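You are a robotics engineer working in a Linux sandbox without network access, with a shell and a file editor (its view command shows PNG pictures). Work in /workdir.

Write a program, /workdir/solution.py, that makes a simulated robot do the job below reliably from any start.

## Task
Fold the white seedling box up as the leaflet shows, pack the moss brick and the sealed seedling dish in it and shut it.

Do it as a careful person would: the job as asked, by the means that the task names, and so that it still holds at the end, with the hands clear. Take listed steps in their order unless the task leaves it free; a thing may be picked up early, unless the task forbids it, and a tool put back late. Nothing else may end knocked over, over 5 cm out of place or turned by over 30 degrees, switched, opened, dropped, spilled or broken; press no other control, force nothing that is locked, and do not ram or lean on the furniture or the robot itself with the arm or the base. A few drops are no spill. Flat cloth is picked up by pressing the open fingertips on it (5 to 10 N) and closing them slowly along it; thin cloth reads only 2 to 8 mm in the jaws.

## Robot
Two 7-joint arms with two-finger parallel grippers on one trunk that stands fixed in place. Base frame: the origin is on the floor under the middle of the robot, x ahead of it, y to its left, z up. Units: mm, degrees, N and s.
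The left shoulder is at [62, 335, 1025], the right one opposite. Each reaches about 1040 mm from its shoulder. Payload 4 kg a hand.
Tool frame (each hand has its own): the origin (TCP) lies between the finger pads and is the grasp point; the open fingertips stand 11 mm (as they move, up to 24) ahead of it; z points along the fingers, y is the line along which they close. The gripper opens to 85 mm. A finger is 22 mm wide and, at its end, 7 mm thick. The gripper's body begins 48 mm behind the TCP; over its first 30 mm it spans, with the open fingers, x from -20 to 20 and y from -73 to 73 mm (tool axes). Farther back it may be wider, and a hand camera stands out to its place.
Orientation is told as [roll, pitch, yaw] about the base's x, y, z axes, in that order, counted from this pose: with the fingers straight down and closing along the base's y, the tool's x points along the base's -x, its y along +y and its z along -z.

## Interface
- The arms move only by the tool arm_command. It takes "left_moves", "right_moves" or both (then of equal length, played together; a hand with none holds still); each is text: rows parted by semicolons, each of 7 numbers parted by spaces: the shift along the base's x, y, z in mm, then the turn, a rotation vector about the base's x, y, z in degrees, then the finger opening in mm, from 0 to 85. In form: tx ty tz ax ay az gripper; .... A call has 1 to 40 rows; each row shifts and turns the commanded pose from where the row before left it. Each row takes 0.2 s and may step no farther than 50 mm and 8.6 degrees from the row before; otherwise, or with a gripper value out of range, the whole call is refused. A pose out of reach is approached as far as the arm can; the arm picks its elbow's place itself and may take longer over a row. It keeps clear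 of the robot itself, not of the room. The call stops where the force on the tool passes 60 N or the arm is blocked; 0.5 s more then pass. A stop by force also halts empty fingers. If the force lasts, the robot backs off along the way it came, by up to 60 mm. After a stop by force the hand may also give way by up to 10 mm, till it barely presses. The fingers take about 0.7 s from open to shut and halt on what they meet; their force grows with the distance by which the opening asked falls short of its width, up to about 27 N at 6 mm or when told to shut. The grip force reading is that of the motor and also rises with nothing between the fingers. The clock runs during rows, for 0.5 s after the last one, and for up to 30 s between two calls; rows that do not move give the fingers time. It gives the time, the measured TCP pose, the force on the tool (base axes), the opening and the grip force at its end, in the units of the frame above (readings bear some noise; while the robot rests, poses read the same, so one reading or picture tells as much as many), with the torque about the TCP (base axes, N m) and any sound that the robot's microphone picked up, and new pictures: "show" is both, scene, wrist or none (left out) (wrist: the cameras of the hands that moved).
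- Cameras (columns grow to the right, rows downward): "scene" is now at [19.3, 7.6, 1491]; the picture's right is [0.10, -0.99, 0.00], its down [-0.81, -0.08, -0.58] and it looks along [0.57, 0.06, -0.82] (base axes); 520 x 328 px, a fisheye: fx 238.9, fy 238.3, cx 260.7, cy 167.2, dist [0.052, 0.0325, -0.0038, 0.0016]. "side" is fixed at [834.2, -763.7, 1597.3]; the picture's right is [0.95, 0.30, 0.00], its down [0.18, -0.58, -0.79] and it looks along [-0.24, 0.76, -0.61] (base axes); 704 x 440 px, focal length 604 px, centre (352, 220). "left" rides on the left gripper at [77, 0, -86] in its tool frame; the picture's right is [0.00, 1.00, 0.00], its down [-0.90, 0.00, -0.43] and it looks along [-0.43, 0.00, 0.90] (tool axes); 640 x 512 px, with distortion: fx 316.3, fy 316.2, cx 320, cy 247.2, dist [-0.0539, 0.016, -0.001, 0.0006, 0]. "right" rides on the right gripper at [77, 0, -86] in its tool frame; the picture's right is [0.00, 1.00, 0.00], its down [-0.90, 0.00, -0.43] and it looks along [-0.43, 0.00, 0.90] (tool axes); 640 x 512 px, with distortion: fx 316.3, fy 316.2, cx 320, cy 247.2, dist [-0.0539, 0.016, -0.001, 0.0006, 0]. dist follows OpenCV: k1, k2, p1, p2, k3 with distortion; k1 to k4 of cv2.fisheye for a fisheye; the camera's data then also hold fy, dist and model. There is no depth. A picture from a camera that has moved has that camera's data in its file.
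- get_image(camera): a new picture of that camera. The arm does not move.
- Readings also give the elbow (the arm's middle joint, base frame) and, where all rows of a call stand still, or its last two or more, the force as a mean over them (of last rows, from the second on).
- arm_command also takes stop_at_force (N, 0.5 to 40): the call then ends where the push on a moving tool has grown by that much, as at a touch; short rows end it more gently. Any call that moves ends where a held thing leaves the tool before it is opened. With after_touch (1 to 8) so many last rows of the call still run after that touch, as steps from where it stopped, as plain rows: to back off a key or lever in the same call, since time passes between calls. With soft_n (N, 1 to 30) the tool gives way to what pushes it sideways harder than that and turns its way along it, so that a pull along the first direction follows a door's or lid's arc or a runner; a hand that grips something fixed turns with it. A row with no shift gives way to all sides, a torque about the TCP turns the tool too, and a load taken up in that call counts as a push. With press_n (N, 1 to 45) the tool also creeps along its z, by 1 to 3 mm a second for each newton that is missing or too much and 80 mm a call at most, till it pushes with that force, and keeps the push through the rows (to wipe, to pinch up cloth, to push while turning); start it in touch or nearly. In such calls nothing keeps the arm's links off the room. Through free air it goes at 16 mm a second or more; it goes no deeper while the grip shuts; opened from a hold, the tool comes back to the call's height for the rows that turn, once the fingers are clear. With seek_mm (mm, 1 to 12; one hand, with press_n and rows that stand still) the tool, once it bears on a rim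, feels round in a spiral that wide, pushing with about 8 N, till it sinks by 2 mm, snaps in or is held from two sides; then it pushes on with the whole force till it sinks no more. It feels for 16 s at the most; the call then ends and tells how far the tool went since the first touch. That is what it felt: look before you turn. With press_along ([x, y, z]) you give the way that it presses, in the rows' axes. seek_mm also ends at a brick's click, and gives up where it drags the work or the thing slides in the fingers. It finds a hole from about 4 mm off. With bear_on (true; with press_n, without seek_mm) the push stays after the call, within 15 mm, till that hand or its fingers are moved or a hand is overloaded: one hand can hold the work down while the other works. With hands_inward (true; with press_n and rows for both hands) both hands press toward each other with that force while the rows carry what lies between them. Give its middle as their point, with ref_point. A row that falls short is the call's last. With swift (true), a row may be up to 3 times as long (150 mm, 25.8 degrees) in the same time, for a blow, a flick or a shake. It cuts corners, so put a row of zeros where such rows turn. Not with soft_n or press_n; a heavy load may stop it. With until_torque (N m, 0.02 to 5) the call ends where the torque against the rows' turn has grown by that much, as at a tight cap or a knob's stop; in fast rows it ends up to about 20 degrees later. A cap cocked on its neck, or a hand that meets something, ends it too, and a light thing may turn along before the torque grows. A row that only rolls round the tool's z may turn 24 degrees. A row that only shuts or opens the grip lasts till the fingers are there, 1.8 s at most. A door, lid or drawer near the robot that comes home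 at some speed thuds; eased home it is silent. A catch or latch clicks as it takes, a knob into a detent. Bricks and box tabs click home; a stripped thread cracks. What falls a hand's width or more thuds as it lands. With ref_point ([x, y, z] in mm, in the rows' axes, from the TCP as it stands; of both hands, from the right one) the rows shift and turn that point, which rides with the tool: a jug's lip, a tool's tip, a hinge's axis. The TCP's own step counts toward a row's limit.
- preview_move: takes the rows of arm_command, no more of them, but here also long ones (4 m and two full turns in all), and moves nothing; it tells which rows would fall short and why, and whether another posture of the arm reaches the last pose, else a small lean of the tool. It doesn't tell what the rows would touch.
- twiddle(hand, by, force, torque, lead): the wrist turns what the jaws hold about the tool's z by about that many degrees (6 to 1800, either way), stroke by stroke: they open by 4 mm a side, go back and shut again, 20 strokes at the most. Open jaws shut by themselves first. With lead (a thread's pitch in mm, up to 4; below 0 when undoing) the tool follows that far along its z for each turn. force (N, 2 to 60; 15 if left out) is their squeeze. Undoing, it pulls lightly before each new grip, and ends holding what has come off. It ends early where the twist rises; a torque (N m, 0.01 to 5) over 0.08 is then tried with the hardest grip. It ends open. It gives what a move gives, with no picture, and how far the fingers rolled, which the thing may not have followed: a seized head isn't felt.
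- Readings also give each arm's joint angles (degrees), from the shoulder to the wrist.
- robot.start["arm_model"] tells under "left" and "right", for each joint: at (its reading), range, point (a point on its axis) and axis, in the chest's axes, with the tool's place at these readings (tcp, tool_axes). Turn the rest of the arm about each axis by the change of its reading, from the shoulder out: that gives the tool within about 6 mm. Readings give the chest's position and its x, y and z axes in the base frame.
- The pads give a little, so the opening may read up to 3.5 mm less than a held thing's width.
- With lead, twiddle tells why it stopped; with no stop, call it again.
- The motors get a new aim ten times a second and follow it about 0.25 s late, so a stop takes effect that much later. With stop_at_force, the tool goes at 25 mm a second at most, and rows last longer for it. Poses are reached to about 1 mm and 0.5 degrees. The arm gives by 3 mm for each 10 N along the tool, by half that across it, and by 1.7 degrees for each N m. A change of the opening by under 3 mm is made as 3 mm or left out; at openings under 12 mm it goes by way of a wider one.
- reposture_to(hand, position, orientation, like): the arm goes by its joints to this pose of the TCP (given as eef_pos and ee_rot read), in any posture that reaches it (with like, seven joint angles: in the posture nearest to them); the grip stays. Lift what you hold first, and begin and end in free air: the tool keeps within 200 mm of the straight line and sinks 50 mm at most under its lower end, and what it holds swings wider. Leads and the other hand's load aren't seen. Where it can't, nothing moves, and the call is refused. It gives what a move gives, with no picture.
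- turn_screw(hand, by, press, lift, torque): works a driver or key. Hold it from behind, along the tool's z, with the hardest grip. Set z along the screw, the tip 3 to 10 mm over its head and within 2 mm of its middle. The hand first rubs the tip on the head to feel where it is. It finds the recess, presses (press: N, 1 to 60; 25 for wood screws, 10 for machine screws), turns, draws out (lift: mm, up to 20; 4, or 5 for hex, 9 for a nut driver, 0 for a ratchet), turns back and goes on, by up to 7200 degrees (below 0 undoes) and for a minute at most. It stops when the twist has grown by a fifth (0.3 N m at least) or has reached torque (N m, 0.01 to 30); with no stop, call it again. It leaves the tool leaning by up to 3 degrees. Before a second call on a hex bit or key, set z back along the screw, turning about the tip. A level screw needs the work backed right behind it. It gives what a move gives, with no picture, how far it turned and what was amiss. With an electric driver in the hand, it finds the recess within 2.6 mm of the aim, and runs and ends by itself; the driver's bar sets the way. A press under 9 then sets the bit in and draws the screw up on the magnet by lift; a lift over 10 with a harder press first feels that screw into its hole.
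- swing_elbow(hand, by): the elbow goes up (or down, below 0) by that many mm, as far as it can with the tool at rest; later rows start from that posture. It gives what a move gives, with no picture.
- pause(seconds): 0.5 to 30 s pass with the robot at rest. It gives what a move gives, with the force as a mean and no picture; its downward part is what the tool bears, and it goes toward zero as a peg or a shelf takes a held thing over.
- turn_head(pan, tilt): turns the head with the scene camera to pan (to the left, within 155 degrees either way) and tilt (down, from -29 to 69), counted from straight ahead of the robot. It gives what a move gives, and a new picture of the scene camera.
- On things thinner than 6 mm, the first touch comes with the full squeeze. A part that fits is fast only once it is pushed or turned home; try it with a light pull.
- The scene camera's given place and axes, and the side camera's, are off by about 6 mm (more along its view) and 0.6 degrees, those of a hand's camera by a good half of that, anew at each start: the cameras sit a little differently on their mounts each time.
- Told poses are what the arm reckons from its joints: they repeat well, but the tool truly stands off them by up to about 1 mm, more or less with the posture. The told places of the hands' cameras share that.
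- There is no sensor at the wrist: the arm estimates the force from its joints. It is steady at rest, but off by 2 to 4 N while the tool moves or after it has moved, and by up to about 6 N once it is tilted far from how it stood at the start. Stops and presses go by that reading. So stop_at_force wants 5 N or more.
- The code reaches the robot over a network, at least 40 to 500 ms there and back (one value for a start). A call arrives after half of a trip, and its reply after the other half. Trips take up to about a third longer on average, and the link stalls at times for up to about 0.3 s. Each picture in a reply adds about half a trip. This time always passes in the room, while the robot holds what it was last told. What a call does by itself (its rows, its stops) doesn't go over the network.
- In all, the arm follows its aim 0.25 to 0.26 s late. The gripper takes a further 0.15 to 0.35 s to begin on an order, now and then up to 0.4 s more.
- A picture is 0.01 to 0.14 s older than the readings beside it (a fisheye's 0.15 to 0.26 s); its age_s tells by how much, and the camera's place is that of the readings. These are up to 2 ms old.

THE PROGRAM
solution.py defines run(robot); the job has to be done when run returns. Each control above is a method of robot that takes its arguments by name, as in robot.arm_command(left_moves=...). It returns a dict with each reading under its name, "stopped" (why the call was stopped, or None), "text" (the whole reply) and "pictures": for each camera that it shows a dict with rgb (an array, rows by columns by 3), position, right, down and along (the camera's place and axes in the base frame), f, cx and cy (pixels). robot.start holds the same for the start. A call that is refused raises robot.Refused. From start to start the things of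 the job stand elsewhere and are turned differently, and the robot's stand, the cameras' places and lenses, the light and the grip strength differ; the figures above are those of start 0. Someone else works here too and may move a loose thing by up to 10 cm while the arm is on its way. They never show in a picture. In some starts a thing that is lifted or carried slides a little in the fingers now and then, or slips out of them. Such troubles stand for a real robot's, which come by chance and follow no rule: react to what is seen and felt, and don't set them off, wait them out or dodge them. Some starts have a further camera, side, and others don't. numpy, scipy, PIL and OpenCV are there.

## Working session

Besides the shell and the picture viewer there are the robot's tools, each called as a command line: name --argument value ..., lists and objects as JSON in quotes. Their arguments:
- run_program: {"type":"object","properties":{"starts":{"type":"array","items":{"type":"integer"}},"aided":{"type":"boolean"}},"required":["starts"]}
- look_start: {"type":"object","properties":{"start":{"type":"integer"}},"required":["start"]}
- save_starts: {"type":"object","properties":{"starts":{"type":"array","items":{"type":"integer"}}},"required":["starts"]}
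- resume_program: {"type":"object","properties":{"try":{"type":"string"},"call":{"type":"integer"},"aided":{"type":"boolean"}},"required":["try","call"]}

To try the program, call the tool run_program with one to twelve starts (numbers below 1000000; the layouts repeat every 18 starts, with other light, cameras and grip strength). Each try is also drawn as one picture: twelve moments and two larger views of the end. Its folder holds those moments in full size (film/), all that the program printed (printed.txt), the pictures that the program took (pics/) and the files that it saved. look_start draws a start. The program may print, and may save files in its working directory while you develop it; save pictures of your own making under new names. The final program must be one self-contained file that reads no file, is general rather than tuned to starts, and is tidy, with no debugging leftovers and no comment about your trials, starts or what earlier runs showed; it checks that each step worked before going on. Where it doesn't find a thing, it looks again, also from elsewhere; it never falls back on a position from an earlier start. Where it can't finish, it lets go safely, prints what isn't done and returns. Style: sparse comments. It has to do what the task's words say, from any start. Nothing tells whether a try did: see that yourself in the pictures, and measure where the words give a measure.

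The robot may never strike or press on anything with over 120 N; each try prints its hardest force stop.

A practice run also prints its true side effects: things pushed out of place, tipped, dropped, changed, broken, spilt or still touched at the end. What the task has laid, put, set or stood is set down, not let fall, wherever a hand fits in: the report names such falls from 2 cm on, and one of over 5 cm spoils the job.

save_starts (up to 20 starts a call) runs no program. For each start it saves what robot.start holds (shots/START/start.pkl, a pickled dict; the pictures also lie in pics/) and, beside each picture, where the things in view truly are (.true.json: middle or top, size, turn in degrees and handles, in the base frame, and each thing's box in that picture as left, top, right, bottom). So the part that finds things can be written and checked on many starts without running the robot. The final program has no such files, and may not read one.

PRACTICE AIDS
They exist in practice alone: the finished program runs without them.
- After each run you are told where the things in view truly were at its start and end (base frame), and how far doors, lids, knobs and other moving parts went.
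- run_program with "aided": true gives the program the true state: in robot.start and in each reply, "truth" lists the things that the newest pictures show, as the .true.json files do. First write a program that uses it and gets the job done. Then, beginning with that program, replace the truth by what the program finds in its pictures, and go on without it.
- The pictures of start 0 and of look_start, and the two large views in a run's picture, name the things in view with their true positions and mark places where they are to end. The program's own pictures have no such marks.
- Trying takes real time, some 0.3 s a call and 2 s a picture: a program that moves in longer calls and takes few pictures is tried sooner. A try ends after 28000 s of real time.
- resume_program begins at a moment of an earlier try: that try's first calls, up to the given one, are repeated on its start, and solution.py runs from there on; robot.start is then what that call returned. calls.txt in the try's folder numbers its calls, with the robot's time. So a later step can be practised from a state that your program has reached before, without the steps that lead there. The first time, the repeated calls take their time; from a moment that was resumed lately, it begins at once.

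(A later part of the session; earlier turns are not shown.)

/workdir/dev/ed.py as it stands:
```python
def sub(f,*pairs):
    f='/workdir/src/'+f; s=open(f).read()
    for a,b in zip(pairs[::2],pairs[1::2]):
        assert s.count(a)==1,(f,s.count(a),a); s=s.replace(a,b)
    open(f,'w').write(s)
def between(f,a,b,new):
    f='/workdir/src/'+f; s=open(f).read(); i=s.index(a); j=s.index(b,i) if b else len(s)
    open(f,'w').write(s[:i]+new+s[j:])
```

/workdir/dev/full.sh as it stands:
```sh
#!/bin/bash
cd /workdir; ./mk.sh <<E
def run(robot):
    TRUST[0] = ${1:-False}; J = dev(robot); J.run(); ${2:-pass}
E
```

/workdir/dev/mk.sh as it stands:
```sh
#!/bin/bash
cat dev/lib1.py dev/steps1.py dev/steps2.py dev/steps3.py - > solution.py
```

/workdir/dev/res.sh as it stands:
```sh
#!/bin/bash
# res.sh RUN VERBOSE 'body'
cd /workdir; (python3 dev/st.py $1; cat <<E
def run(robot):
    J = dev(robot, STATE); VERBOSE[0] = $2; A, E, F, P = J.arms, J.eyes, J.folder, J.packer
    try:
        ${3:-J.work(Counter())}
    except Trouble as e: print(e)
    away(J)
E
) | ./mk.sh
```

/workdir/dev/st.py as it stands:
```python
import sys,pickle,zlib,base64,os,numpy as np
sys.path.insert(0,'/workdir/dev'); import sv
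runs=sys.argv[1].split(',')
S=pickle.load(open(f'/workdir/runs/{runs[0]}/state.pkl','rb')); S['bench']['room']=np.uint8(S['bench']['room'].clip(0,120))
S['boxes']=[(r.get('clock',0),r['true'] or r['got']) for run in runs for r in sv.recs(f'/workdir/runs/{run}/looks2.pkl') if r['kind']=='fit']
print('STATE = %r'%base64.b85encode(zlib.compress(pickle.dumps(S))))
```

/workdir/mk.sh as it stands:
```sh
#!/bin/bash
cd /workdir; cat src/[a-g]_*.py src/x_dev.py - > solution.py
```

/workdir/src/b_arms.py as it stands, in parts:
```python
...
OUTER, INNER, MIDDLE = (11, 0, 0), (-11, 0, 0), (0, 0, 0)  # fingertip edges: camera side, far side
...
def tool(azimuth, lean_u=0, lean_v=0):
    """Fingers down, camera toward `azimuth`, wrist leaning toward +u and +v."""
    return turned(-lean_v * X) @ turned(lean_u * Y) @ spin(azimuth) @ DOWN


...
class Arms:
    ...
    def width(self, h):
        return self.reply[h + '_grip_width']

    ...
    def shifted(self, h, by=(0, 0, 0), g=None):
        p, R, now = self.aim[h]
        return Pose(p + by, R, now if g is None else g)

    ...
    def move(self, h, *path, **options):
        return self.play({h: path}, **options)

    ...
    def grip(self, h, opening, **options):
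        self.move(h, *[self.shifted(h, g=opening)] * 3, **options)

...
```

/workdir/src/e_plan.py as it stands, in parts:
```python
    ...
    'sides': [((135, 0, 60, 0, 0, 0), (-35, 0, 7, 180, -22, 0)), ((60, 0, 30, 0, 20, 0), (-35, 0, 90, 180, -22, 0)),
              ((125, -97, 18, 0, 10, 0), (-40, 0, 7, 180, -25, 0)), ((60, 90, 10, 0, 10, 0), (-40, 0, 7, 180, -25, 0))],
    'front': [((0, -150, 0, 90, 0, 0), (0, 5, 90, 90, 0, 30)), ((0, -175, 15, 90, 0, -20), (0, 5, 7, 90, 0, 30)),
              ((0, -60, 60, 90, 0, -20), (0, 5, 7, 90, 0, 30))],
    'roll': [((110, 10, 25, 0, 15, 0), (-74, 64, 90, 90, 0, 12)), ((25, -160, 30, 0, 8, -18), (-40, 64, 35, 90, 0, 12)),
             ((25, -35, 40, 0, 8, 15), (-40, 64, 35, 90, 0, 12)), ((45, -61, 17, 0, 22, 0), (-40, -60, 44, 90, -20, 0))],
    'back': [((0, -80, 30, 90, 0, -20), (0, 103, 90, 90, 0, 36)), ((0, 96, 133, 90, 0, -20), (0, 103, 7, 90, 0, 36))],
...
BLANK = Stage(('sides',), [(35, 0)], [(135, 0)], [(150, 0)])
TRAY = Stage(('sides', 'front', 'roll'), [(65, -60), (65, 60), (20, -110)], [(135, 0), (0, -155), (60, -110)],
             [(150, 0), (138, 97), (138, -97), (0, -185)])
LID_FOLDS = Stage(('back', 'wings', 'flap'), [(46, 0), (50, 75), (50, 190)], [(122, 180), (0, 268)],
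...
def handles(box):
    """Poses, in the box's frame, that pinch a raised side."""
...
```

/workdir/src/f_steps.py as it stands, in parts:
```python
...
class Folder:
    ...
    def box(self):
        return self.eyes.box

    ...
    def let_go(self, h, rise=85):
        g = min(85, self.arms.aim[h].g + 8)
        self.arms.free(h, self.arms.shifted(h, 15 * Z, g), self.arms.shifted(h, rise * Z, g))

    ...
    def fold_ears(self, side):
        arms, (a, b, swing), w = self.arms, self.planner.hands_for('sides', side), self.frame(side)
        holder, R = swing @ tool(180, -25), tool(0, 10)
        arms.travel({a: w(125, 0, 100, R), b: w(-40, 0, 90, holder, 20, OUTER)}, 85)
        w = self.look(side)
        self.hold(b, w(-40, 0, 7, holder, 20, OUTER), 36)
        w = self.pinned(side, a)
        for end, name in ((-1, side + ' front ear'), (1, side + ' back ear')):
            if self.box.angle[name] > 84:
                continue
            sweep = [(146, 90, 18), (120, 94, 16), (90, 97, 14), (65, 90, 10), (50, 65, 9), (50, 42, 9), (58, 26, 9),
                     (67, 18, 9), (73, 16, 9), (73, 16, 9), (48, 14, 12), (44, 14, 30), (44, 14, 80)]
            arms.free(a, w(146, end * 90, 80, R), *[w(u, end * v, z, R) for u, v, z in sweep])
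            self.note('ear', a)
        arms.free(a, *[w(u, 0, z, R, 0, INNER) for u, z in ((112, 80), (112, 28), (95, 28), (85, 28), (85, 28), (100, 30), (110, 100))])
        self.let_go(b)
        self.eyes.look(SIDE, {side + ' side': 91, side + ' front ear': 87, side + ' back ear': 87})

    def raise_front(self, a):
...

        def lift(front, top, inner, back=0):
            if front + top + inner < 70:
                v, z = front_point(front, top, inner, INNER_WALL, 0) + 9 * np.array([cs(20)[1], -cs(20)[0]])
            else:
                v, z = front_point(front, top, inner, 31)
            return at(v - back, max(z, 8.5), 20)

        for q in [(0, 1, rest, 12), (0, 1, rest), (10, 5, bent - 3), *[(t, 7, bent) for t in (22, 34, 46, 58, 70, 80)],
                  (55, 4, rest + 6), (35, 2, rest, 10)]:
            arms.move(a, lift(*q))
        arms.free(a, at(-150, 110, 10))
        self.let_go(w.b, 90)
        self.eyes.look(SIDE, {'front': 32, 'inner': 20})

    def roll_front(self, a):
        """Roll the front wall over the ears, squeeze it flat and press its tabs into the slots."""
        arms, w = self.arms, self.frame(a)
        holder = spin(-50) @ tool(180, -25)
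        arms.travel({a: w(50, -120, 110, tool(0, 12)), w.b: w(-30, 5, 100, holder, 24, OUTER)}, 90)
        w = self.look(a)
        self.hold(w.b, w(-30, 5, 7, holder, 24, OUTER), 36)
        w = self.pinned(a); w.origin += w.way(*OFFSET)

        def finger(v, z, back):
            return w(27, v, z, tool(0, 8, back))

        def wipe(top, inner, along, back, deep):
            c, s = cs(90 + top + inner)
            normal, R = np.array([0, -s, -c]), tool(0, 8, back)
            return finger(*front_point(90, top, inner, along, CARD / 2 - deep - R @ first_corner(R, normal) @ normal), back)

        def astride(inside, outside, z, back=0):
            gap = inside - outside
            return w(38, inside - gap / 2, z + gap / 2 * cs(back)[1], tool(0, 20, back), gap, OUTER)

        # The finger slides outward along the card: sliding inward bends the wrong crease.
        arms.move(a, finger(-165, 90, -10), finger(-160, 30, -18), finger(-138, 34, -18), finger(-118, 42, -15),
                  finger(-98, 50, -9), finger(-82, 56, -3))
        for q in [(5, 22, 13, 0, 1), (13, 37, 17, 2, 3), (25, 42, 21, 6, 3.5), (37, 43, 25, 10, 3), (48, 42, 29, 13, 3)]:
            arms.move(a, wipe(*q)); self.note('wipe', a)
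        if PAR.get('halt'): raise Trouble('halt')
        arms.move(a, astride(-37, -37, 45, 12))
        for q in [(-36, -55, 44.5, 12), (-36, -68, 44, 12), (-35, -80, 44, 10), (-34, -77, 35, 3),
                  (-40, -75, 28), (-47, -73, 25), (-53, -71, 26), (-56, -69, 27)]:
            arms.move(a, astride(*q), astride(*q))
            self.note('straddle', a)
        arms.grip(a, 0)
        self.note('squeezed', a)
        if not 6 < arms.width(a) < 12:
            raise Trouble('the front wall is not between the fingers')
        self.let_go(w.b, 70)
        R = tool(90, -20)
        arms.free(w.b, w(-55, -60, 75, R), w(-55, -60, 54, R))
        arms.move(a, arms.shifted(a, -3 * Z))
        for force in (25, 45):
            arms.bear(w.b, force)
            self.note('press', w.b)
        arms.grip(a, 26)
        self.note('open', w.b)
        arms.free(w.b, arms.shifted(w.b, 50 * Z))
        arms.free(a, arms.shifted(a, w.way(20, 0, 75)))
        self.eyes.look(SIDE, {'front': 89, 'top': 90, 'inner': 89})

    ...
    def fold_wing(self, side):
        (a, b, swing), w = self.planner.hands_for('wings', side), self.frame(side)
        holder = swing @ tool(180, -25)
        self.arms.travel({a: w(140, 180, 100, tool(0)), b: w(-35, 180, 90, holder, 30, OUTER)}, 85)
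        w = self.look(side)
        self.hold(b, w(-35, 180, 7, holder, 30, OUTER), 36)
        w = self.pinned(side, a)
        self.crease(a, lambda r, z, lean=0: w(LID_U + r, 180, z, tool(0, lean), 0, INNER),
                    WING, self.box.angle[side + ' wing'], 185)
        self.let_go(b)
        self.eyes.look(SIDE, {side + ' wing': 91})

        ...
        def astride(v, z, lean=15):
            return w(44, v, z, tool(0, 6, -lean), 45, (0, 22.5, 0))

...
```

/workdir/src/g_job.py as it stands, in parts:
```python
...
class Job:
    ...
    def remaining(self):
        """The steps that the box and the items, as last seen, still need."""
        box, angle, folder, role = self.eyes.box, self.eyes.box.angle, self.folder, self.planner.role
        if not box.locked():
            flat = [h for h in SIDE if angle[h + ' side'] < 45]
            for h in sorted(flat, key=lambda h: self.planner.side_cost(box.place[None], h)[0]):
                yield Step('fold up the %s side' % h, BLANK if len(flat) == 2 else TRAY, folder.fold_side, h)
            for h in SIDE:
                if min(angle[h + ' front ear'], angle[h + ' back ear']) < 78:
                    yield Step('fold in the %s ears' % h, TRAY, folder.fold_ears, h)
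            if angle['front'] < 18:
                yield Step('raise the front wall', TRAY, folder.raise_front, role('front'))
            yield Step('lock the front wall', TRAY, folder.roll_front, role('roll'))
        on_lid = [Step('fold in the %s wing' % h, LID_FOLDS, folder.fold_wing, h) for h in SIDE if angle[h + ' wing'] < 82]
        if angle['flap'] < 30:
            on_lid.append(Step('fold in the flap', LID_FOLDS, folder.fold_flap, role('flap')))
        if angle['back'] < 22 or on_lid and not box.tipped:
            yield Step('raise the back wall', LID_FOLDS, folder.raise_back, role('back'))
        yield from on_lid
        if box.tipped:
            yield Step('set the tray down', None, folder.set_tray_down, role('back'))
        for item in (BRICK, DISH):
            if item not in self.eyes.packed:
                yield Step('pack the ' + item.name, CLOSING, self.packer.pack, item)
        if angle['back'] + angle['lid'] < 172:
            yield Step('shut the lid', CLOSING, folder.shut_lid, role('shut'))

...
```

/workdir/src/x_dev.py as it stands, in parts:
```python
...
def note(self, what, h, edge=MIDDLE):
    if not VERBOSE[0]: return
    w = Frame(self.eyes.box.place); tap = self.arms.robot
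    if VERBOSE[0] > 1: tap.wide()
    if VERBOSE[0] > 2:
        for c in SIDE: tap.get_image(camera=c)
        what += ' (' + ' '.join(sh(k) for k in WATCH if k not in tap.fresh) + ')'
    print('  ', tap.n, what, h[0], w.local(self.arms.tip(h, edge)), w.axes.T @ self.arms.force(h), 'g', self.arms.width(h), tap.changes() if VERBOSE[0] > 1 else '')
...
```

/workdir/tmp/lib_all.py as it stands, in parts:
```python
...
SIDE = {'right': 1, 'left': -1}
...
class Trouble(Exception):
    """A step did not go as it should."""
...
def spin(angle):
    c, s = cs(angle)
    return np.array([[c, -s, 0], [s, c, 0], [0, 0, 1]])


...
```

resume_program --try "runs/108_start33" --call 121 --aided true

```text
start 33: the program ran to its end; ended at 292 s after 31 calls; force stops 0; side effects: seedling box is still touched; seedling box inner is still touched; picture: runs/109_start33/film.png
truly, at the start (base frame, mm): white seedling box middle [420.0, 136.0, 741.0], turned -107.0 degrees; moss brick middle [512.0, -130.0, 748.0], turned -8.0 degrees; white seedling box inside top [421.0, 135.0, 743.0], turned -107.0 degrees; sealed seedling dish middle [668.0, -118.0, 748.0], turned 83.0 degrees; white seedling box left back ear middle [534.0, 212.0, 741.0], turned to 0.0 degrees (shut 90.0, open 0.0); white seedling box left side middle [452.0, 238.0, 741.0], turned to 0.0 degrees (shut 90.0, open 0.0); white seedling box back wall middle [503.0, 110.0, 741.0], turned to -0.0 degrees (shut 90.0, open 0.0); white seedling box left lid wing middle [613.0, 177.0, 741.0], turned to 0.0 degrees (shut 90.0, open 0.0); red vent plug middle [445.0, -235.0, 750.0], turned 90.0 degrees; white seedling box left front ear middle [367.0, 264.0, 741.0], turned to -0.0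 degrees (shut 90.0, open 0.0); white seedling box lid middle [581.0, 85.0, 741.0], turned to -0.0 degrees (shut 90.0, open 0.0); white seedling box front wall middle [336.0, 162.0, 741.0], turned to -0.0 degrees (shut 90.0, open 0.0); red vent plug middle [445.0, -300.0, 750.0], turned 90.0 degrees; white seedling box wall top middle [313.0, 169.0, 741.0], turned to -0.0 degrees (shut 90.0, open 0.0); clear dome middle [605.0, -290.0, 790.0], turned -90.0 degrees; white seedling box right back ear middle [470.0, 8.0, 741.0], turned to 0.0 degrees (shut 90.0, open 0.0)
truly, at the end (base frame, mm): white seedling box middle [542.0, 120.0, 741.0], turned -85.0 degrees; moss brick middle [512.0, -130.0, 748.0], turned -8.0 degrees; white seedling box inside top [544.0, 120.0, 743.0], turned -85.0 degrees; sealed seedling dish middle [668.0, -118.0, 748.0], turned 83.0 degrees; white seedling box inner wall middle [500.0, 117.0, 793.0], turned to 47.8 degrees (shut 90.0, open 0.0); white seedling box wall top middle [478.0, 115.0, 786.0], turned to 29.1 degrees (shut 90.0, open 0.0); white seedling box left side middle [535.0, 206.0, 762.0], turned to 91.6 degrees (shut 90.0, open 0.0); white seedling box left back ear middle [601.0, 188.0, 761.0], turned to 86.7 degrees (shut 90.0, open 0.0); white seedling box right front ear middle [487.0, 55.0, 761.0], turned to 96.5 degrees (shut 90.0, open 0.0); white seedling box front wall middle [476.0, 115.0, 762.0], turned to 91.0 degrees (shut 90.0, open 0.0); white seedling box left front ear middle [477.0, 176.0, 761.0], turned to 96.5 degrees (shut 90.0, open 0.0); white seedling box right side middle [549.0, 35.0, 762.0], turned to 91.8 degrees (shut 90.0, open 0.0); white seedling box back wall middle [629.0, 127.0, 741.0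], turned to 0.2 degrees (shut 90.0, open 0.0); white seedling box right back ear middle [611.0, 63.0, 761.0], turned to 87.1 degrees (shut 90.0, open 0.0); white seedling box lid middle [711.0, 134.0, 742.0], turned to -0.1 degrees (shut 90.0, open 0.0); white seedling box left lid wing middle [706.0, 231.0, 742.0], turned to 0.0 degrees (shut 90.0, open 0.0)
truly, parts that move: white seedling box left back ear turns from 90 (shut) to 0 (open) degrees: 0 at the start, -78.3 to 86.9 on the way, 86.7 at the end; white seedling box left side turns from 90 (shut) to 0 (open) degrees: 0 at the start, 0 to 160.5 on the way, 91.6 at the end; white seedling box back wall turns from 90 (shut) to 0 (open) degrees: -0 at the start, -0 to 0.3 on the way, 0.2 at the end; white seedling box left lid wing turns from 90 (shut) to 0 (open) degrees: 0 at the start, 0 to 0 on the way, 0 at the end; white seedling box left front ear turns from 90 (shut) to 0 (open) degrees: -0 at the start, -78.4 to 96.5 on the way, 96.5 at the end; white seedling box lid turns from 90 (shut) to 0 (open) degrees: -0 at the start, -0.3 to -0 on the way, -0.1 at the end; white seedling box front wall turns from 90 (shut) to 0 (open) degrees: -0 at the start, -0 to 91 on the way, 91 at the end; white seedling box wall top turns from 90 (shut) to 0 (open) degrees: -0 at the start, -0 to 29.1 on the way, 29.1 at the end
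   4 @541,121,-86 FRO 37 INN 22 lbe 87 lfe 88 ls 92 rbe 87 rfe 88 rs 92 TOP 2
   14 wipe () r [ 27.7 -70.5  67. ] [ 1.8  0.3 -2.2] g 0.0 FRO 85 INN 26 TOP 5
   18 wipe () r [ 27.2 -57.8  64.3] [ 2.  -4.  -1.9] g 0.0 FRO 91 INN 34 lfe 90 rfe 90 TOP 10
   22 wipe () r [ 26.3 -49.   61.2] [ 1.  -5.   2.1] g 0.0 INN 45 lfe 94 rfe 94 TOP 16
   26 wipe () r [ 26.3 -40.8  57.7] [ 2.4 -4.5  2. ] g 0.0 INN 48 lfe 96 rfe 96 TOP 26
   30 wipe () r [ 25.6 -38.3  56.3] [  4.3 -12.1   9.6] g 0.0 TOP 29
halt
```

```bash
cd /workdir; python3 - <<'E'
import sys; sys.path.insert(0,'dev')
from ed import *
sub('f_steps.py',"holder = spin(-50) @ tool(180, -25)","holder = tool(90, -12, 26)",
"w.b: w(-30, 5, 100, holder, 24, OUTER)","w.b: w(-25, 25, 100, holder, 24, OUTER)",
"w(-30, 5, 7, holder, 24, OUTER)","w(-25, 25, 7, holder, 24, OUTER)")
E
dev/res.sh 108_start33 2 "F.roll_front('right')"
```

```text
(no output)
```

resume_program --try "runs/108_start33" --call 121 --aided true

```text
start 33: the program ran to its end; ended at 319 s after 53 calls; force stops 0; side effects: none; picture: runs/110_start33/film.png
truly, at the start (base frame, mm): white seedling box middle [420.0, 136.0, 741.0], turned -107.0 degrees; moss brick middle [512.0, -130.0, 748.0], turned -8.0 degrees; white seedling box inside top [421.0, 135.0, 743.0], turned -107.0 degrees; sealed seedling dish middle [668.0, -118.0, 748.0], turned 83.0 degrees; white seedling box left back ear middle [534.0, 212.0, 741.0], turned to 0.0 degrees (shut 90.0, open 0.0); white seedling box left side middle [452.0, 238.0, 741.0], turned to 0.0 degrees (shut 90.0, open 0.0); white seedling box back wall middle [503.0, 110.0, 741.0], turned to -0.0 degrees (shut 90.0, open 0.0); white seedling box left lid wing middle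 [613.0, 177.0, 741.0], turned to 0.0 degrees (shut 90.0, open 0.0); red vent plug middle [445.0, -235.0, 750.0], turned 90.0 degrees; white seedling box left front ear middle [367.0, 264.0, 741.0], turned to -0.0 degrees (shut 90.0, open 0.0); white seedling box lid middle [581.0, 85.0, 741.0], turned to -0.0 degrees (shut 90.0, open 0.0); white seedling box front wall middle [336.0, 162.0, 741.0], turned to -0.0 degrees (shut 90.0, open 0.0); red vent plug middle [445.0, -300.0, 750.0], turned 90.0 degrees; white seedling box wall top middle [313.0, 169.0, 741.0], turned to -0.0 degrees (shut 90.0, open 0.0); clear dome middle [605.0, -290.0, 790.0], turned -90.0 degrees; white seedling box right back ear middle [470.0, 8.0, 741.0], turned to 0.0 degrees (shut 90.0, open 0.0)
truly, at the end (base frame, mm): white seedling box middle [542.0, 119.0, 742.0], turned -86.0 degrees; moss brick middle [512.0, -130.0, 748.0], turned -8.0 degrees; white seedling box inside top [544.0, 119.0, 743.0], turned -86.0 degrees; sealed seedling dish middle [668.0, -118.0, 748.0], turned 83.0 degrees; white seedling box left front ear middle [474.0, 175.0, 762.0], turned to 89.5 degrees (shut 90.0, open 0.0); white seedling box wall top middle [479.0, 114.0, 783.0], turned to 88.2 degrees (shut 90.0, open 0.0); white seedling box inner wall middle [483.0, 114.0, 763.0], turned to 90.8 degrees (shut 90.0, open 0.0); white seedling box front wall middle [476.0, 114.0, 762.0], turned to 89.3 degrees (shut 90.0, open 0.0); white seedling box left side middle [536.0, 205.0, 762.0], turned to 89.1 degrees (shut 90.0, open 0.0); white seedling box right front ear middle [484.0, 54.0, 761.0], turned to 89.5 degrees (shut 90.0, open 0.0); white seedling box right side middle [549.0, 33.0, 762.0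], turned to 91.6 degrees (shut 90.0, open 0.0); white seedling box left back ear middle [602.0, 187.0, 762.0], turned to 86.7 degrees (shut 90.0, open 0.0); white seedling box right back ear middle [611.0, 61.0, 761.0], turned to 87.1 degrees (shut 90.0, open 0.0); white seedling box back wall middle [629.0, 125.0, 742.0], turned to -0.1 degrees (shut 90.0, open 0.0); white seedling box left lid wing middle [706.0, 229.0, 742.0], turned to 0.0 degrees (shut 90.0, open 0.0); white seedling box lid middle [711.0, 132.0, 742.0], turned to 0.1 degrees (shut 90.0, open 0.0)
truly, parts that move: white seedling box left back ear turns from 90 (shut) to 0 (open) degrees: 0 at the start, 0 to 86.8 on the way, 86.7 at the end; white seedling box left side turns from 90 (shut) to 0 (open) degrees: 0 at the start, 0 to 91.9 on the way, 89.1 at the end; white seedling box back wall turns from 90 (shut) to 0 (open) degrees: -0 at the start, -0.2 to 0.5 on the way, -0.1 at the end; white seedling box left lid wing turns from 90 (shut) to 0 (open) degrees: 0 at the start, 0 to 0 on the way, 0 at the end; white seedling box left front ear turns from 90 (shut) to 0 (open) degrees: -0 at the start, -0 to 98.4 on the way, 89.5 at the end; white seedling box lid turns from 90 (shut) to 0 (open) degrees: -0 at the start, -0.4 to 0.1 on the way, 0.1 at the end; white seedling box front wall turns from 90 (shut) to 0 (open) degrees: -0 at the start, -0 to 91.6 on the way, 89.3 at the end; white seedling box wall top turns from 90 (shut) to 0 (open) degrees: -0 at the start, -0 to 89.7 on the way, 88.2 at the end
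   4 @541,121,-86 FRO 37 INN 22 lbe 87 lfe 88 ls 92 rbe 87 rfe 88 rs 92 TOP 2
   9 @542,119,-85 ls 81
   12 wipe r [ 27.7 -70.7  67.1] [ 0.6 -1.7 -3.2] g 0.0 FRO 86 INN 26 TOP 5
   14 wipe r [ 27.1 -57.5  64.4] [ 1.5 -4.  -2.4] g 0.0 FRO 91 INN 35 lfe 91 rfe 90 TOP 10
   16 wipe r [ 26.3 -49.3  61.9] [ 1.4 -4.5  1.2] g 0.0 INN 44 lfe 98 rfe 108 TOP 15
   18 wipe r [ 26.4 -40.8  58.5] [ 0.7 -3.5  3.1] g 0.0 INN 47 rfe 111 TOP 25
   20 wipe r [ 26.  -34.6  52.1] [ 0.5 -3.8  3.6] g 0.0 TOP 37
   23 straddle r [ 27.6 -44.4  53.7] [ 0.6 -1.4  1.2] g 18.9 INN 53 lfe 94 rfe 92 TOP 39
   25 straddle r [ 27.5 -50.9  54.7] [ 2.  -1.4  2. ] g 31.6 
   27 straddle r [ 28.  -57.6  55.1] [ 2.7 -0.7  1.4] g 44.8 
   29 straddle r [ 27.5 -55.4  44.1] [1.1 1.  3.3] g 42.4 INN 56 TOP 50
   31 straddle r [ 27.9 -56.5  35.4] [4.  2.  3.4] g 35.6 INN 64 ls 85 rfe 90 TOP 58
   33 straddle r [ 28.  -57.7  33. ] [-0.7  4.7  2.3] g 26.7 FRO 86 INN 70 lfe 89 TOP 63
   35 straddle r [ 28.  -60.8  33. ] [-1.   3.1  1.7] g 18.9 INN 88 TOP 60
   37 straddle r [ 28.  -62.   32.9] [-1.4  2.6  0.9] g 14.3 FRO 88 INN 101 TOP 58
   39 squeezed r [ 27.9 -63.4  32.9] [-1.3  2.6  1.2] g 9.2 FRO 91 INN 121 ls 87
   44 press l [-54.5 -60.4  46.6] [-4.8 -4.7 24.9] g 0.0 
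   46 press l [-54.7 -60.1  45.7] [-7.9 -8.2 44.3] g 0.0 INN 116 TOP 64
  !! 47 heard: click, click
   48 open l [-54.3 -58.7  43.1] [-7.2 -5.2 44.4] g 0.0 INN 91 TOP 90
```

```bash
cd /workdir; python3 - <<'E'
import sys; sys.path.insert(0,'dev')
from ed import *
sub('f_steps.py',"holder = tool(90, -12, 26)","holder = tool(90, 0, 26)",
"w.b: w(-25, 25, 100, holder, 24, OUTER)","w.b: w(-20, 25, 100, holder, 24, OUTER)",
"w(-25, 25, 7, holder, 24, OUTER)","w(-20, 25, 7, holder, 24, OUTER)",
"""            arms.move(a, wipe(*q)); self.note('wipe', a)
        if PAR.get('halt'): raise Trouble('halt')
""","""            arms.move(a, wipe(*q))
        self.note('wipe', a)
""","""            self.note('straddle', a)
""","""            if q[0] in (-34, -47): self.note('straddle', a)
""","""            self.note('press', w.b)
""","")
E
dev/res.sh 108_start33 2 "OFFSET[:] = 0, 3, -1; F.roll_front('right')"
```

```text
(no output)
```

resume_program --try "runs/108_start33" --call 121 --aided true

```text
start 33: the program ran to its end; ended at 322 s after 42 calls; force stops 0; side effects: none; picture: runs/111_start33/film.png
truly, at the start (base frame, mm): white seedling box middle [420.0, 136.0, 741.0], turned -107.0 degrees; moss brick middle [512.0, -130.0, 748.0], turned -8.0 degrees; white seedling box inside top [421.0, 135.0, 743.0], turned -107.0 degrees; sealed seedling dish middle [668.0, -118.0, 748.0], turned 83.0 degrees; white seedling box left back ear middle [534.0, 212.0, 741.0], turned to 0.0 degrees (shut 90.0, open 0.0); white seedling box left side middle [452.0, 238.0, 741.0], turned to 0.0 degrees (shut 90.0, open 0.0); white seedling box back wall middle [503.0, 110.0, 741.0], turned to -0.0 degrees (shut 90.0, open 0.0); white seedling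 box left lid wing middle [613.0, 177.0, 741.0], turned to 0.0 degrees (shut 90.0, open 0.0); red vent plug middle [445.0, -235.0, 750.0], turned 90.0 degrees; white seedling box left front ear middle [367.0, 264.0, 741.0], turned to -0.0 degrees (shut 90.0, open 0.0); white seedling box lid middle [581.0, 85.0, 741.0], turned to -0.0 degrees (shut 90.0, open 0.0); white seedling box front wall middle [336.0, 162.0, 741.0], turned to -0.0 degrees (shut 90.0, open 0.0); red vent plug middle [445.0, -300.0, 750.0], turned 90.0 degrees; white seedling box wall top middle [313.0, 169.0, 741.0], turned to -0.0 degrees (shut 90.0, open 0.0); clear dome middle [605.0, -290.0, 790.0], turned -90.0 degrees; white seedling box right back ear middle [470.0, 8.0, 741.0], turned to 0.0 degrees (shut 90.0, open 0.0)
truly, at the end (base frame, mm): white seedling box middle [542.0, 121.0, 742.0], turned -86.0 degrees; moss brick middle [512.0, -130.0, 748.0], turned -8.0 degrees; white seedling box inside top [544.0, 121.0, 743.0], turned -86.0 degrees; sealed seedling dish middle [668.0, -118.0, 748.0], turned 83.0 degrees; white seedling box wall top middle [479.0, 116.0, 783.0], turned to 90.0 degrees (shut 90.0, open 0.0); white seedling box left side middle [536.0, 206.0, 762.0], turned to 91.6 degrees (shut 90.0, open 0.0); white seedling box inner wall middle [483.0, 116.0, 762.0], turned to 89.0 degrees (shut 90.0, open 0.0); white seedling box front wall middle [476.0, 116.0, 762.0], turned to 89.3 degrees (shut 90.0, open 0.0); white seedling box right front ear middle [483.0, 56.0, 761.0], turned to 89.5 degrees (shut 90.0, open 0.0); white seedling box right side middle [548.0, 35.0, 762.0], turned to 91.8 degrees (shut 90.0, open 0.0); white seedling box left back ear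 middle [602.0, 188.0, 761.0], turned to 86.7 degrees (shut 90.0, open 0.0); white seedling box right back ear middle [611.0, 63.0, 761.0], turned to 87.1 degrees (shut 90.0, open 0.0); white seedling box back wall middle [629.0, 127.0, 742.0], turned to 0.0 degrees (shut 90.0, open 0.0); white seedling box left lid wing middle [706.0, 230.0, 742.0], turned to -0.0 degrees (shut 90.0, open 0.0); white seedling box lid middle [711.0, 133.0, 742.0], turned to -0.0 degrees (shut 90.0, open 0.0); white seedling box right lid wing middle [721.0, 36.0, 742.0], turned to 0.0 degrees (shut 90.0, open 0.0)
truly, parts that move: white seedling box left back ear turns from 90 (shut) to 0 (open) degrees: 0 at the start, 0 to 86.8 on the way, 86.7 at the end; white seedling box left side turns from 90 (shut) to 0 (open) degrees: 0 at the start, 0 to 91.9 on the way, 91.6 at the end; white seedling box back wall turns from 90 (shut) to 0 (open) degrees: -0 at the start, -0 to 0.3 on the way, 0 at the end; white seedling box left lid wing turns from 90 (shut) to 0 (open) degrees: 0 at the start, 0 to 0 on the way, -0 at the end; white seedling box left front ear turns from 90 (shut) to 0 (open) degrees: -0 at the start, -0 to 95 on the way, 89.5 at the end; white seedling box lid turns from 90 (shut) to 0 (open) degrees: -0 at the start, -0.2 to -0 on the way, -0 at the end; white seedling box front wall turns from 90 (shut) to 0 (open) degrees: -0 at the start, -0 to 90.9 on the way, 89.3 at the end; white seedling box wall top turns from 90 (shut) to 0 (open) degrees: -0 at the start, -0 to 91.5 on the way, 90 at the end
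   4 @541,121,-86 FRO 37 INN 22 lbe 87 lfe 88 ls 92 rbe 87 rfe 88 rs 92 TOP 2
   16 wipe r [ 26.8 -30.9  50.5] [ 2.1 -2.3  1.4] g 0.0 FRO 91 INN 50 lfe 95 rfe 95 TOP 39
   22 straddle r [ 27.8 -53.5  41.5] [ 3.5 -0.6  1.7] g 42.4 INN 58 lfe 90 rfe 90 TOP 51
   25 straddle r [ 27.7 -57.9  30.9] [2.7 1.1 2.2] g 27.3 FRO 85 INN 65 TOP 73
  STOP 27 stopped in row 2 (right hand): the held thing left the tool; the commanded pose is now the
   30 squeezed r [ 28.2 -62.5  30.8] [ 2.8 -3.3  3.3] g 9.2 FRO 91 INN 119 TOP 61
  !! 35 heard: click, click
   37 open l [-54.7 -55.9  43.1] [-7.  -5.9 43. ] g 0.0 @543,120,-86 INN 89 TOP 92
   41  | {'INN': (98, 89)}
```

```bash
cd /workdir; dev/res.sh 108_start33 2 "OFFSET[:] = 0, -3, 1; F.roll_front('right')"
```

```text
(no output)
```

resume_program --try "runs/108_start33" --call 121 --aided true

```text
start 33: the program ran to its end; ended at 316 s after 41 calls; force stops 0; side effects: none; picture: runs/112_start33/film.png
truly, at the start (base frame, mm): white seedling box middle [420.0, 136.0, 741.0], turned -107.0 degrees; moss brick middle [512.0, -130.0, 748.0], turned -8.0 degrees; white seedling box inside top [421.0, 135.0, 743.0], turned -107.0 degrees; sealed seedling dish middle [668.0, -118.0, 748.0], turned 83.0 degrees; white seedling box left back ear middle [534.0, 212.0, 741.0], turned to 0.0 degrees (shut 90.0, open 0.0); white seedling box left side middle [452.0, 238.0, 741.0], turned to 0.0 degrees (shut 90.0, open 0.0); white seedling box back wall middle [503.0, 110.0, 741.0], turned to -0.0 degrees (shut 90.0, open 0.0); white seedling box left lid wing middle [613.0, 177.0, 741.0], turned to 0.0 degrees (shut 90.0, open 0.0); red vent plug middle [445.0, -235.0, 750.0], turned 90.0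 degrees; white seedling box left front ear middle [367.0, 264.0, 741.0], turned to -0.0 degrees (shut 90.0, open 0.0); white seedling box lid middle [581.0, 85.0, 741.0], turned to -0.0 degrees (shut 90.0, open 0.0); white seedling box front wall middle [336.0, 162.0, 741.0], turned to -0.0 degrees (shut 90.0, open 0.0); red vent plug middle [445.0, -300.0, 750.0], turned 90.0 degrees; white seedling box wall top middle [313.0, 169.0, 741.0], turned to -0.0 degrees (shut 90.0, open 0.0); clear dome middle [605.0, -290.0, 790.0], turned -90.0 degrees; white seedling box right back ear middle [470.0, 8.0, 741.0], turned to 0.0 degrees (shut 90.0, open 0.0)
truly, at the end (base frame, mm): white seedling box middle [541.0, 120.0, 742.0], turned -86.0 degrees; moss brick middle [512.0, -130.0, 748.0], turned -8.0 degrees; white seedling box inside top [543.0, 120.0, 743.0], turned -86.0 degrees; sealed seedling dish middle [668.0, -118.0, 748.0], turned 83.0 degrees; white seedling box wall top middle [478.0, 115.0, 782.0], turned to 91.3 degrees (shut 90.0, open 0.0); white seedling box inner wall middle [482.0, 116.0, 762.0], turned to 87.7 degrees (shut 90.0, open 0.0); white seedling box front wall middle [474.0, 115.0, 762.0], turned to 89.3 degrees (shut 90.0, open 0.0); white seedling box left side middle [535.0, 205.0, 762.0], turned to 91.7 degrees (shut 90.0, open 0.0); white seedling box right front ear middle [482.0, 55.0, 761.0], turned to 89.5 degrees (shut 90.0, open 0.0); white seedling box right side middle [547.0, 34.0, 762.0], turned to 91.8 degrees (shut 90.0, open 0.0); white seedling box left back ear middle [601.0, 187.0, 761.0], turned to 86.7 degrees (shut 90.0, open 0.0); white seedling box right back ear middle [610.0, 62.0, 761.0], turned to 87.1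 degrees (shut 90.0, open 0.0); white seedling box back wall middle [628.0, 126.0, 742.0], turned to -0.1 degrees (shut 90.0, open 0.0); white seedling box left lid wing middle [706.0, 229.0, 742.0], turned to 0.0 degrees (shut 90.0, open 0.0); white seedling box lid middle [710.0, 132.0, 742.0], turned to 0.0 degrees (shut 90.0, open 0.0); white seedling box right lid wing middle [719.0, 35.0, 742.0], turned to 0.0 degrees (shut 90.0, open 0.0)
truly, parts that move: white seedling box left back ear turns from 90 (shut) to 0 (open) degrees: 0 at the start, 0 to 86.8 on the way, 86.7 at the end; white seedling box left side turns from 90 (shut) to 0 (open) degrees: 0 at the start, 0 to 91.9 on the way, 91.7 at the end; white seedling box back wall turns from 90 (shut) to 0 (open) degrees: -0 at the start, -0.2 to 0.3 on the way, -0.1 at the end; white seedling box left lid wing turns from 90 (shut) to 0 (open) degrees: 0 at the start, 0 to 0 on the way, 0 at the end; white seedling box left front ear turns from 90 (shut) to 0 (open) degrees: -0 at the start, -0 to 95.5 on the way, 89.5 at the end; white seedling box lid turns from 90 (shut) to 0 (open) degrees: -0 at the start, -0.3 to -0 on the way, 0 at the end; white seedling box front wall turns from 90 (shut) to 0 (open) degrees: -0 at the start, -0 to 90.9 on the way, 89.3 at the end; white seedling box wall top turns from 90 (shut) to 0 (open) degrees: -0 at the start, -0 to 91.6 on the way, 91.3 at the end
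   4 @541,121,-86 FRO 37 INN 22 lbe 87 lfe 88 ls 92 rbe 87 rfe 88 rs 92 TOP 2
   16 wipe r [ 26.8 -37.   52.7] [ 1.3 -2.9  1.6] g 0.0 FRO 91 INN 48 lfe 96 rfe 96 TOP 37
   22 straddle r [ 27.6 -58.5  44.6] [ 2.6 -0.3  2.6] g 42.1 INN 53 lfe 90 rfe 90 TOP 53
   25 straddle r [ 28.1 -61.7  33.6] [0.5 2.1 0. ] g 26.5 FRO 85 INN 63 TOP 76
   29 squeezed r [ 28.  -63.   35.1] [ 1.2  3.  -1.4] g 9.2 FRO 90 INN 114 TOP 66
  !! 34 heard: click, click
   36 open l [-54.5 -61.2  43. ] [-6.4 -5.8 42.7] g 0.0 @541,119,-86 INN 88 TOP 92
   40  | {'INN': (103, 88)}
```

```bash
cd /workdir; python3 - <<'E'
import sys; sys.path.insert(0,'dev')
from ed import *
between('f_steps.py',"        arms.move(a, finger(-165, 90, -10)","        self.let_go(w.b, 70)","""        raising = (-165, 90, -10), (-160, 30, -18), (-138, 34, -18), (-118, 42, -15), (-98, 50, -9), (-82, 56, -3)
        wiping = (5, 22, 13, 0, 1), (13, 37, 17, 2, 3), (25, 42, 21, 6, 3.5), (37, 43, 25, 10, 3), (48, 42, 29, 13, 3)
        straddling = (-37, -37, 45, 12), (-36, -55, 44.5, 12), (-36, -68, 44, 12), (-35, -80, 44, 10)
        closing = (-34, -77, 35, 3), (-40, -75, 28), (-47, -73, 25), (-53, -71, 26), (-56, -69, 27)
        closing = PAR.get('closing', closing)
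        arms.move(a, *[finger(*q) for q in raising], *[wipe(*q) for q in wiping for _ in range(2)])
        self.note('wipe', a)
        for q in straddling + closing:
            arms.move(a, astride(*q), astride(*q))
            if q is closing[2]: self.note('straddle', a)
        arms.grip(a, 0)
        self.note('squeezed', a)
        for _ in range(3):
            if 12 < arms.width(a) < 22:
                arms.move(a, *[arms.shifted(a, 3 * Z)] * 3)
                self.note('lifted', a)
        if not 6 < arms.width(a) < 12:
            raise Trouble('the front wall is not between the fingers')
""")
E
dev/res.sh 108_start33 2 "PAR['closing'] = (-32, -77, 33, 3), (-36, -75, 23), (-44, -73, 17), (-53, -71, 18), (-56, -69, 19); F.roll_front('right')"
```

```text
(no output)
```

resume_program --try "runs/108_start33" --call 121 --aided true

```text
start 33: the program ran to its end; ended at 314 s after 37 calls; force stops 0; side effects: none; picture: runs/113_start33/film.png
truly, at the start (base frame, mm): white seedling box middle [420.0, 136.0, 741.0], turned -107.0 degrees; moss brick middle [512.0, -130.0, 748.0], turned -8.0 degrees; white seedling box inside top [421.0, 135.0, 743.0], turned -107.0 degrees; sealed seedling dish middle [668.0, -118.0, 748.0], turned 83.0 degrees; white seedling box left back ear middle [534.0, 212.0, 741.0], turned to 0.0 degrees (shut 90.0, open 0.0); white seedling box left side middle [452.0, 238.0, 741.0], turned to 0.0 degrees (shut 90.0, open 0.0); white seedling box back wall middle [503.0, 110.0, 741.0], turned to -0.0 degrees (shut 90.0, open 0.0); white seedling box left lid wing middle [613.0, 177.0, 741.0], turned to 0.0 degrees (shut 90.0, open 0.0); red vent plug middle [445.0, -235.0, 750.0], turned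 90.0 degrees; white seedling box left front ear middle [367.0, 264.0, 741.0], turned to -0.0 degrees (shut 90.0, open 0.0); white seedling box lid middle [581.0, 85.0, 741.0], turned to -0.0 degrees (shut 90.0, open 0.0); white seedling box front wall middle [336.0, 162.0, 741.0], turned to -0.0 degrees (shut 90.0, open 0.0); red vent plug middle [445.0, -300.0, 750.0], turned 90.0 degrees; white seedling box wall top middle [313.0, 169.0, 741.0], turned to -0.0 degrees (shut 90.0, open 0.0); clear dome middle [605.0, -290.0, 790.0], turned -90.0 degrees; white seedling box right back ear middle [470.0, 8.0, 741.0], turned to 0.0 degrees (shut 90.0, open 0.0)
truly, at the end (base frame, mm): white seedling box middle [542.0, 121.0, 742.0], turned -86.0 degrees; moss brick middle [512.0, -130.0, 748.0], turned -8.0 degrees; white seedling box inside top [543.0, 121.0, 743.0], turned -86.0 degrees; sealed seedling dish middle [668.0, -118.0, 748.0], turned 83.0 degrees; white seedling box wall top middle [478.0, 116.0, 782.0], turned to 92.1 degrees (shut 90.0, open 0.0); white seedling box inner wall middle [482.0, 116.0, 762.0], turned to 86.9 degrees (shut 90.0, open 0.0); white seedling box front wall middle [475.0, 116.0, 762.0], turned to 89.3 degrees (shut 90.0, open 0.0); white seedling box left side middle [535.0, 206.0, 762.0], turned to 91.7 degrees (shut 90.0, open 0.0); white seedling box right front ear middle [483.0, 56.0, 761.0], turned to 89.5 degrees (shut 90.0, open 0.0); white seedling box right side middle [548.0, 35.0, 762.0], turned to 91.8 degrees (shut 90.0, open 0.0); white seedling box left back ear middle [601.0, 188.0, 761.0], turned to 86.7 degrees (shut 90.0, open 0.0); white seedling box right back ear middle [611.0, 63.0, 761.0], turned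 to 87.1 degrees (shut 90.0, open 0.0); white seedling box back wall middle [629.0, 127.0, 742.0], turned to -0.1 degrees (shut 90.0, open 0.0); white seedling box left lid wing middle [706.0, 230.0, 742.0], turned to 0.0 degrees (shut 90.0, open 0.0); white seedling box lid middle [711.0, 133.0, 742.0], turned to 0.0 degrees (shut 90.0, open 0.0); white seedling box right lid wing middle [720.0, 37.0, 742.0], turned to 0.0 degrees (shut 90.0, open 0.0)
truly, parts that move: white seedling box left back ear turns from 90 (shut) to 0 (open) degrees: 0 at the start, 0 to 86.8 on the way, 86.7 at the end; white seedling box left side turns from 90 (shut) to 0 (open) degrees: 0 at the start, 0 to 91.9 on the way, 91.7 at the end; white seedling box back wall turns from 90 (shut) to 0 (open) degrees: -0 at the start, -0.4 to 0.3 on the way, -0.1 at the end; white seedling box left lid wing turns from 90 (shut) to 0 (open) degrees: 0 at the start, 0 to 0 on the way, 0 at the end; white seedling box left front ear turns from 90 (shut) to 0 (open) degrees: -0 at the start, -0 to 95.2 on the way, 89.5 at the end; white seedling box lid turns from 90 (shut) to 0 (open) degrees: -0 at the start, -0.3 to -0 on the way, 0 at the end; white seedling box front wall turns from 90 (shut) to 0 (open) degrees: -0 at the start, -0 to 90.9 on the way, 89.3 at the end; white seedling box wall top turns from 90 (shut) to 0 (open) degrees: -0 at the start, -0 to 92.1 on the way, 92.1 at the end
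   4 @541,121,-86 FRO 37 INN 22 lbe 87 lfe 88 ls 92 rbe 87 rfe 88 rs 92 TOP 2
   11 wipe r [ 26.6 -32.9  52.3] [-0.1 -2.1  0.1] g 0.0 FRO 91 INN 48 lfe 95 rfe 95 TOP 38
   19 straddle r [ 28.3 -56.4  24.4] [0.6 3.9 1.4] g 30.0 FRO 87 INN 53 lfe 89 rfe 90 TOP 88
   23 squeezed r [ 28.6 -61.   23.9] [ 1.4  4.7 -0.3] g 15.7 INN 82 TOP 82
   25 lifted r [ 28.4 -63.   25.2] [-0.8  3.2 -3.8] g 9.2 FRO 90 INN 110 TOP 70
  !! 30 heard: click, click
   32 open l [-53.7 -58.6  43.3] [-6.2 -5.5 43. ] g 0.0 INN 87 TOP 92
   36  | {'INN': (19, 87)}
```

```bash
cd /workdir; python3 - <<'E'
import sys; sys.path.insert(0,'dev')
from ed import *
between('f_steps.py',"        straddling = (-37, -37, 45, 12)","        self.let_go(w.b, 70)","""        straddling = (-37, -37, 45, 12), (-36, -55, 44.5, 12), (-36, -68, 44, 12), (-35, -80, 44, 10)
        closing = (-34, -77, 35, 3), (-40, -75, 29), (-47, -73, 27), (-53, -71, 27), (-56, -69, 27)
        arms.move(a, *[finger(*q) for q in raising], *[wipe(*q) for q in wiping for _ in range(2)])
        self.note('wipe', a)
        arms.move(a, *[astride(*q) for q in straddling + closing for _ in range(3)])
        self.note('straddle', a)
        arms.grip(a, 0)
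        for _ in range(3):
            if 12 < arms.width(a) < 22:  # the tabs have caught on the floor
                arms.move(a, *[arms.shifted(a, 3 * Z)] * 3)
                print('lifted')
        self.note('squeezed', a)
        if not 6 < arms.width(a) < 12:
            raise Trouble('the front wall is not between the fingers')
""")
sub('f_steps.py',"self.box.angle[side + ' wing'], 185)","self.box.angle[side + ' wing'], 185, 2.5)",
"{side + ' wing': 91}","{side + ' wing': 96}",
"""        for q in [(0, 1, rest, 12), (0, 1, rest), (10, 5, bent - 3), *[(t, 7, bent) for t in (22, 34, 46, 58, 70, 80)],
                  (55, 4, rest + 6), (35, 2, rest, 10)]:
            arms.move(a, lift(*q))
""","""        rising = [(0, 1, rest, 12), (0, 1, rest), (10, 5, bent - 3), *[(t, 7, bent) for t in (22, 34, 46, 58, 70, 80)]]
        arms.move(a, *[lift(*q) for q in [*rising, (55, 4, rest + 6), (35, 2, rest, 10)] for _ in range(3)])
""","""            self.note('ear', a)
""","")
sub('e_plan.py',"""[((110, 10, 25, 0, 15, 0), (-74, 64, 90, 90, 0, 12)), ((25, -160, 30, 0, 8, -18), (-40, 64, 35, 90, 0, 12)),
             ((25, -35, 40, 0, 8, 15), (-40, 64, 35, 90, 0, 12)), ((45, -61, 17, 0, 22, 0), (-40, -60, 44, 90, -20, 0))],""",
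"""[((25, -160, 30, 0, 8, -18), (-20, 25, 90, 90, 0, 26)), ((25, -35, 40, 0, 8, 15), (-20, 25, 7, 90, 0, 26)),
             ((38, -61, 27, 0, 20, 0), (-55, -60, 44, 90, -20, 0))],""",
"((125, -97, 18, 0, 10, 0), (-40, 0, 7, 180, -25, 0))","((140, -92, 18, 0, 10, 0), (-40, 0, 7, 180, -25, 0))",
"(138, 97), (138, -97)","(156, 92), (156, -92)")
sub('g_job.py',"flat = [h for h in SIDE if angle[h + ' side'] < 45]","flat = [h for h in SIDE if angle[h + ' side'] < 80 and angle[h + ' front ear'] + angle[h + ' back ear'] < 30]",
"BLANK if len(flat) == 2 else TRAY","TRAY if any(handles(box)) else BLANK",
"if min(angle[h + ' front ear'], angle[h + ' back ear']) < 78:","if min(angle[h + ' front ear'], angle[h + ' back ear']) < 65:")
E
dev/full.sh
```

```text
(no output)
```

run_program --starts '[22]' --aided true

```text
start 22: the program ran to its end; ended at 860 s after 308 calls; force stops 0; side effects: none; picture: runs/114_start22/film.png
truly, at the start (base frame, mm): white seedling box middle [535.0, -4.0, 741.0], turned -8.0 degrees; moss brick middle [497.0, -197.0, 748.0], turned -144.0 degrees; white seedling box inside top [536.0, -2.0, 743.0], turned -8.0 degrees; sealed seedling dish middle [643.0, -217.0, 748.0], turned 85.0 degrees; white seedling box lid middle [559.0, 164.0, 741.0], turned to -0.0 degrees (shut 90.0, open 0.0); white seedling box back wall middle [547.0, 83.0, 741.0], turned to -0.0 degrees (shut 90.0, open 0.0); white seedling box left lid wing middle [463.0, 180.0, 741.0], turned to 0.0 degrees (shut 90.0, open 0.0); white seedling box left back ear middle [441.0, 97.0, 741.0], turned to 0.0 degrees (shut 90.0, open 0.0); white seedling box lid flap middle [569.0, 241.0, 741.0], turned to 0.0 degrees (shut 90.0, open 0.0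); white seedling box right lid wing middle [655.0, 153.0, 741.0], turned to 0.0 degrees (shut 90.0, open 0.0); white seedling box right back ear middle [653.0, 67.0, 741.0], turned to 0.0 degrees (shut 90.0, open 0.0); white seedling box left side middle [429.0, 11.0, 741.0], turned to 0.0 degrees (shut 90.0, open 0.0); white seedling box right side middle [641.0, -18.0, 741.0], turned to 0.0 degrees (shut 90.0, open 0.0); box leaflet middle [779.0, 263.0, 873.0], turned -47.0 degrees; white seedling box front wall middle [523.0, -90.0, 741.0], turned to -0.0 degrees (shut 90.0, open 0.0); white seedling box left front ear middle [417.0, -77.0, 741.0], turned to -0.0 degrees (shut 90.0, open 0.0)
truly, at the end (base frame, mm): white seedling box middle [533.0, -33.0, 741.0], turned -35.0 degrees; moss brick middle [494.0, -202.0, 748.0], turned -143.0 degrees; white seedling box inside top [534.0, -32.0, 743.0], turned -35.0 degrees; sealed seedling dish middle [643.0, -217.0, 748.0], turned 85.0 degrees; white seedling box inner wall middle [481.0, -106.0, 792.0], turned to 29.2 degrees (shut 90.0, open 0.0); white seedling box wall top middle [476.0, -114.0, 771.0], turned to 48.7 degrees (shut 90.0, open 0.0); white seedling box left lid wing middle [553.0, 163.0, 742.0], turned to 0.1 degrees (shut 90.0, open 0.0); white seedling box right front ear middle [545.0, -121.0, 762.0], turned to 87.0 degrees (shut 90.0, open 0.0); white seedling box front wall middle [485.0, -101.0, 754.0], turned to 38.9 degrees (shut 90.0, open 0.0); red vent plug middle [693.0, -276.0, 750.0], turned 135.0 degrees; red vent plug middle [739.0, -322.0, 750.0], turned 135.0 degrees; white seedling box left front ear middle [446.0, -51.0, 761.0], turned to 87.4 degrees (shut 90.0, open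 0.0)
truly, parts that move: white seedling box lid turns from 90 (shut) to 0 (open) degrees: -0 at the start, -0.2 to 0.1 on the way, -0 at the end; white seedling box back wall turns from 90 (shut) to 0 (open) degrees: -0 at the start, -0 to 0.6 on the way, 0 at the end; white seedling box left lid wing turns from 90 (shut) to 0 (open) degrees: 0 at the start, 0 to 0.1 on the way, 0.1 at the end; white seedling box left back ear turns from 90 (shut) to 0 (open) degrees: 0 at the start, -74.5 to 87.3 on the way, 87.1 at the end; white seedling box lid flap turns from 90 (shut) to 0 (open) degrees: 0 at the start, 0 to 0 on the way, -0 at the end; white seedling box right lid wing turns from 90 (shut) to 0 (open) degrees: 0 at the start, 0 to 0 on the way, 0 at the end; white seedling box right back ear turns from 90 (shut) to 0 (open) degrees: 0 at the start, -74.6 to 87 on the way, 86.7 at the end; white seedling box left side turns from 90 (shut) to 0 (open) degrees: 0 at the start, 0 to 159.3 on the way, 91.3 at the end
survey [536.1  -4.8  -7.6] [ 1.1 -0.8  0.4] [1. 1.] [-1.  1.]
   27 @538,13,-8 
27 fold_side l
   43 @541,14,-8 ls 3
43 fold_side l
   59 @545,14,-8 lbe -42 lfe -42 ls 95
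69 fold_side r
   86 @492,29,-40 rbe -42 rfe -42 rs 95
86 fold_ears r
   99 rbe 87 rfe 87 rs 92
99 fold_ears l
   112 @495,31,-40 lbe 87 lfe 87 ls 92
112 raise_front r
   125 INN 16 TOP 2
   130 @497,31,-40 FRO 36
130 roll_front r
lifted
lifted
lifted
Setback: the front wall is not between the fingers
  STOP 148 stopped in row 3 (left hand): the held thing left the tool; the commanded pose is now the 
   163 FRO 50 INN 33 TOP 56 | {'FRO': (76, 50), 'TOP': (24, 56), 'INN': (24, 33)}
173 roll_front r
Setback: the front wall is not between the fingers
  STOP 188 stopped in row 3 (left hand): the held thing left the tool; the commanded pose is now the 
   203 @570,-90,-40 FRO 39 INN 30 TOP 48 | {'TOP': (55, 48)}
213 roll_front r
Setback: the front wall is not between the fingers
  STOP 228 stopped in row 3 (left hand): the held thing left the tool; the commanded pose is now the 
   243 @531,-31,-35 
243 roll_front r
Setback: the front wall is not between the fingers
  STOP 258 stopped in row 3 (left hand): the held thing left the tool; the commanded pose is now the 
273 roll_front r
Setback: the front wall is not between the fingers
  STOP 288 stopped in row 3 (left hand): the held thing left the tool; the commanded pose is now the 
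   303 @533,-33,-35 
Not done: lock the front wall, raise the back wall, fold in the right wing, fold in the left wing, fold in the flap, pack the moss brick, pack the seedling dish, shut the lid
```

```bash
cd /workdir; dev/res.sh 114_start22 2 "F.roll_front('right')"; sed -i 's/^                print(.lifted.)/                self.note("lifted", a)/' solution.py src/f_steps.py
```

```text
(no output)
```

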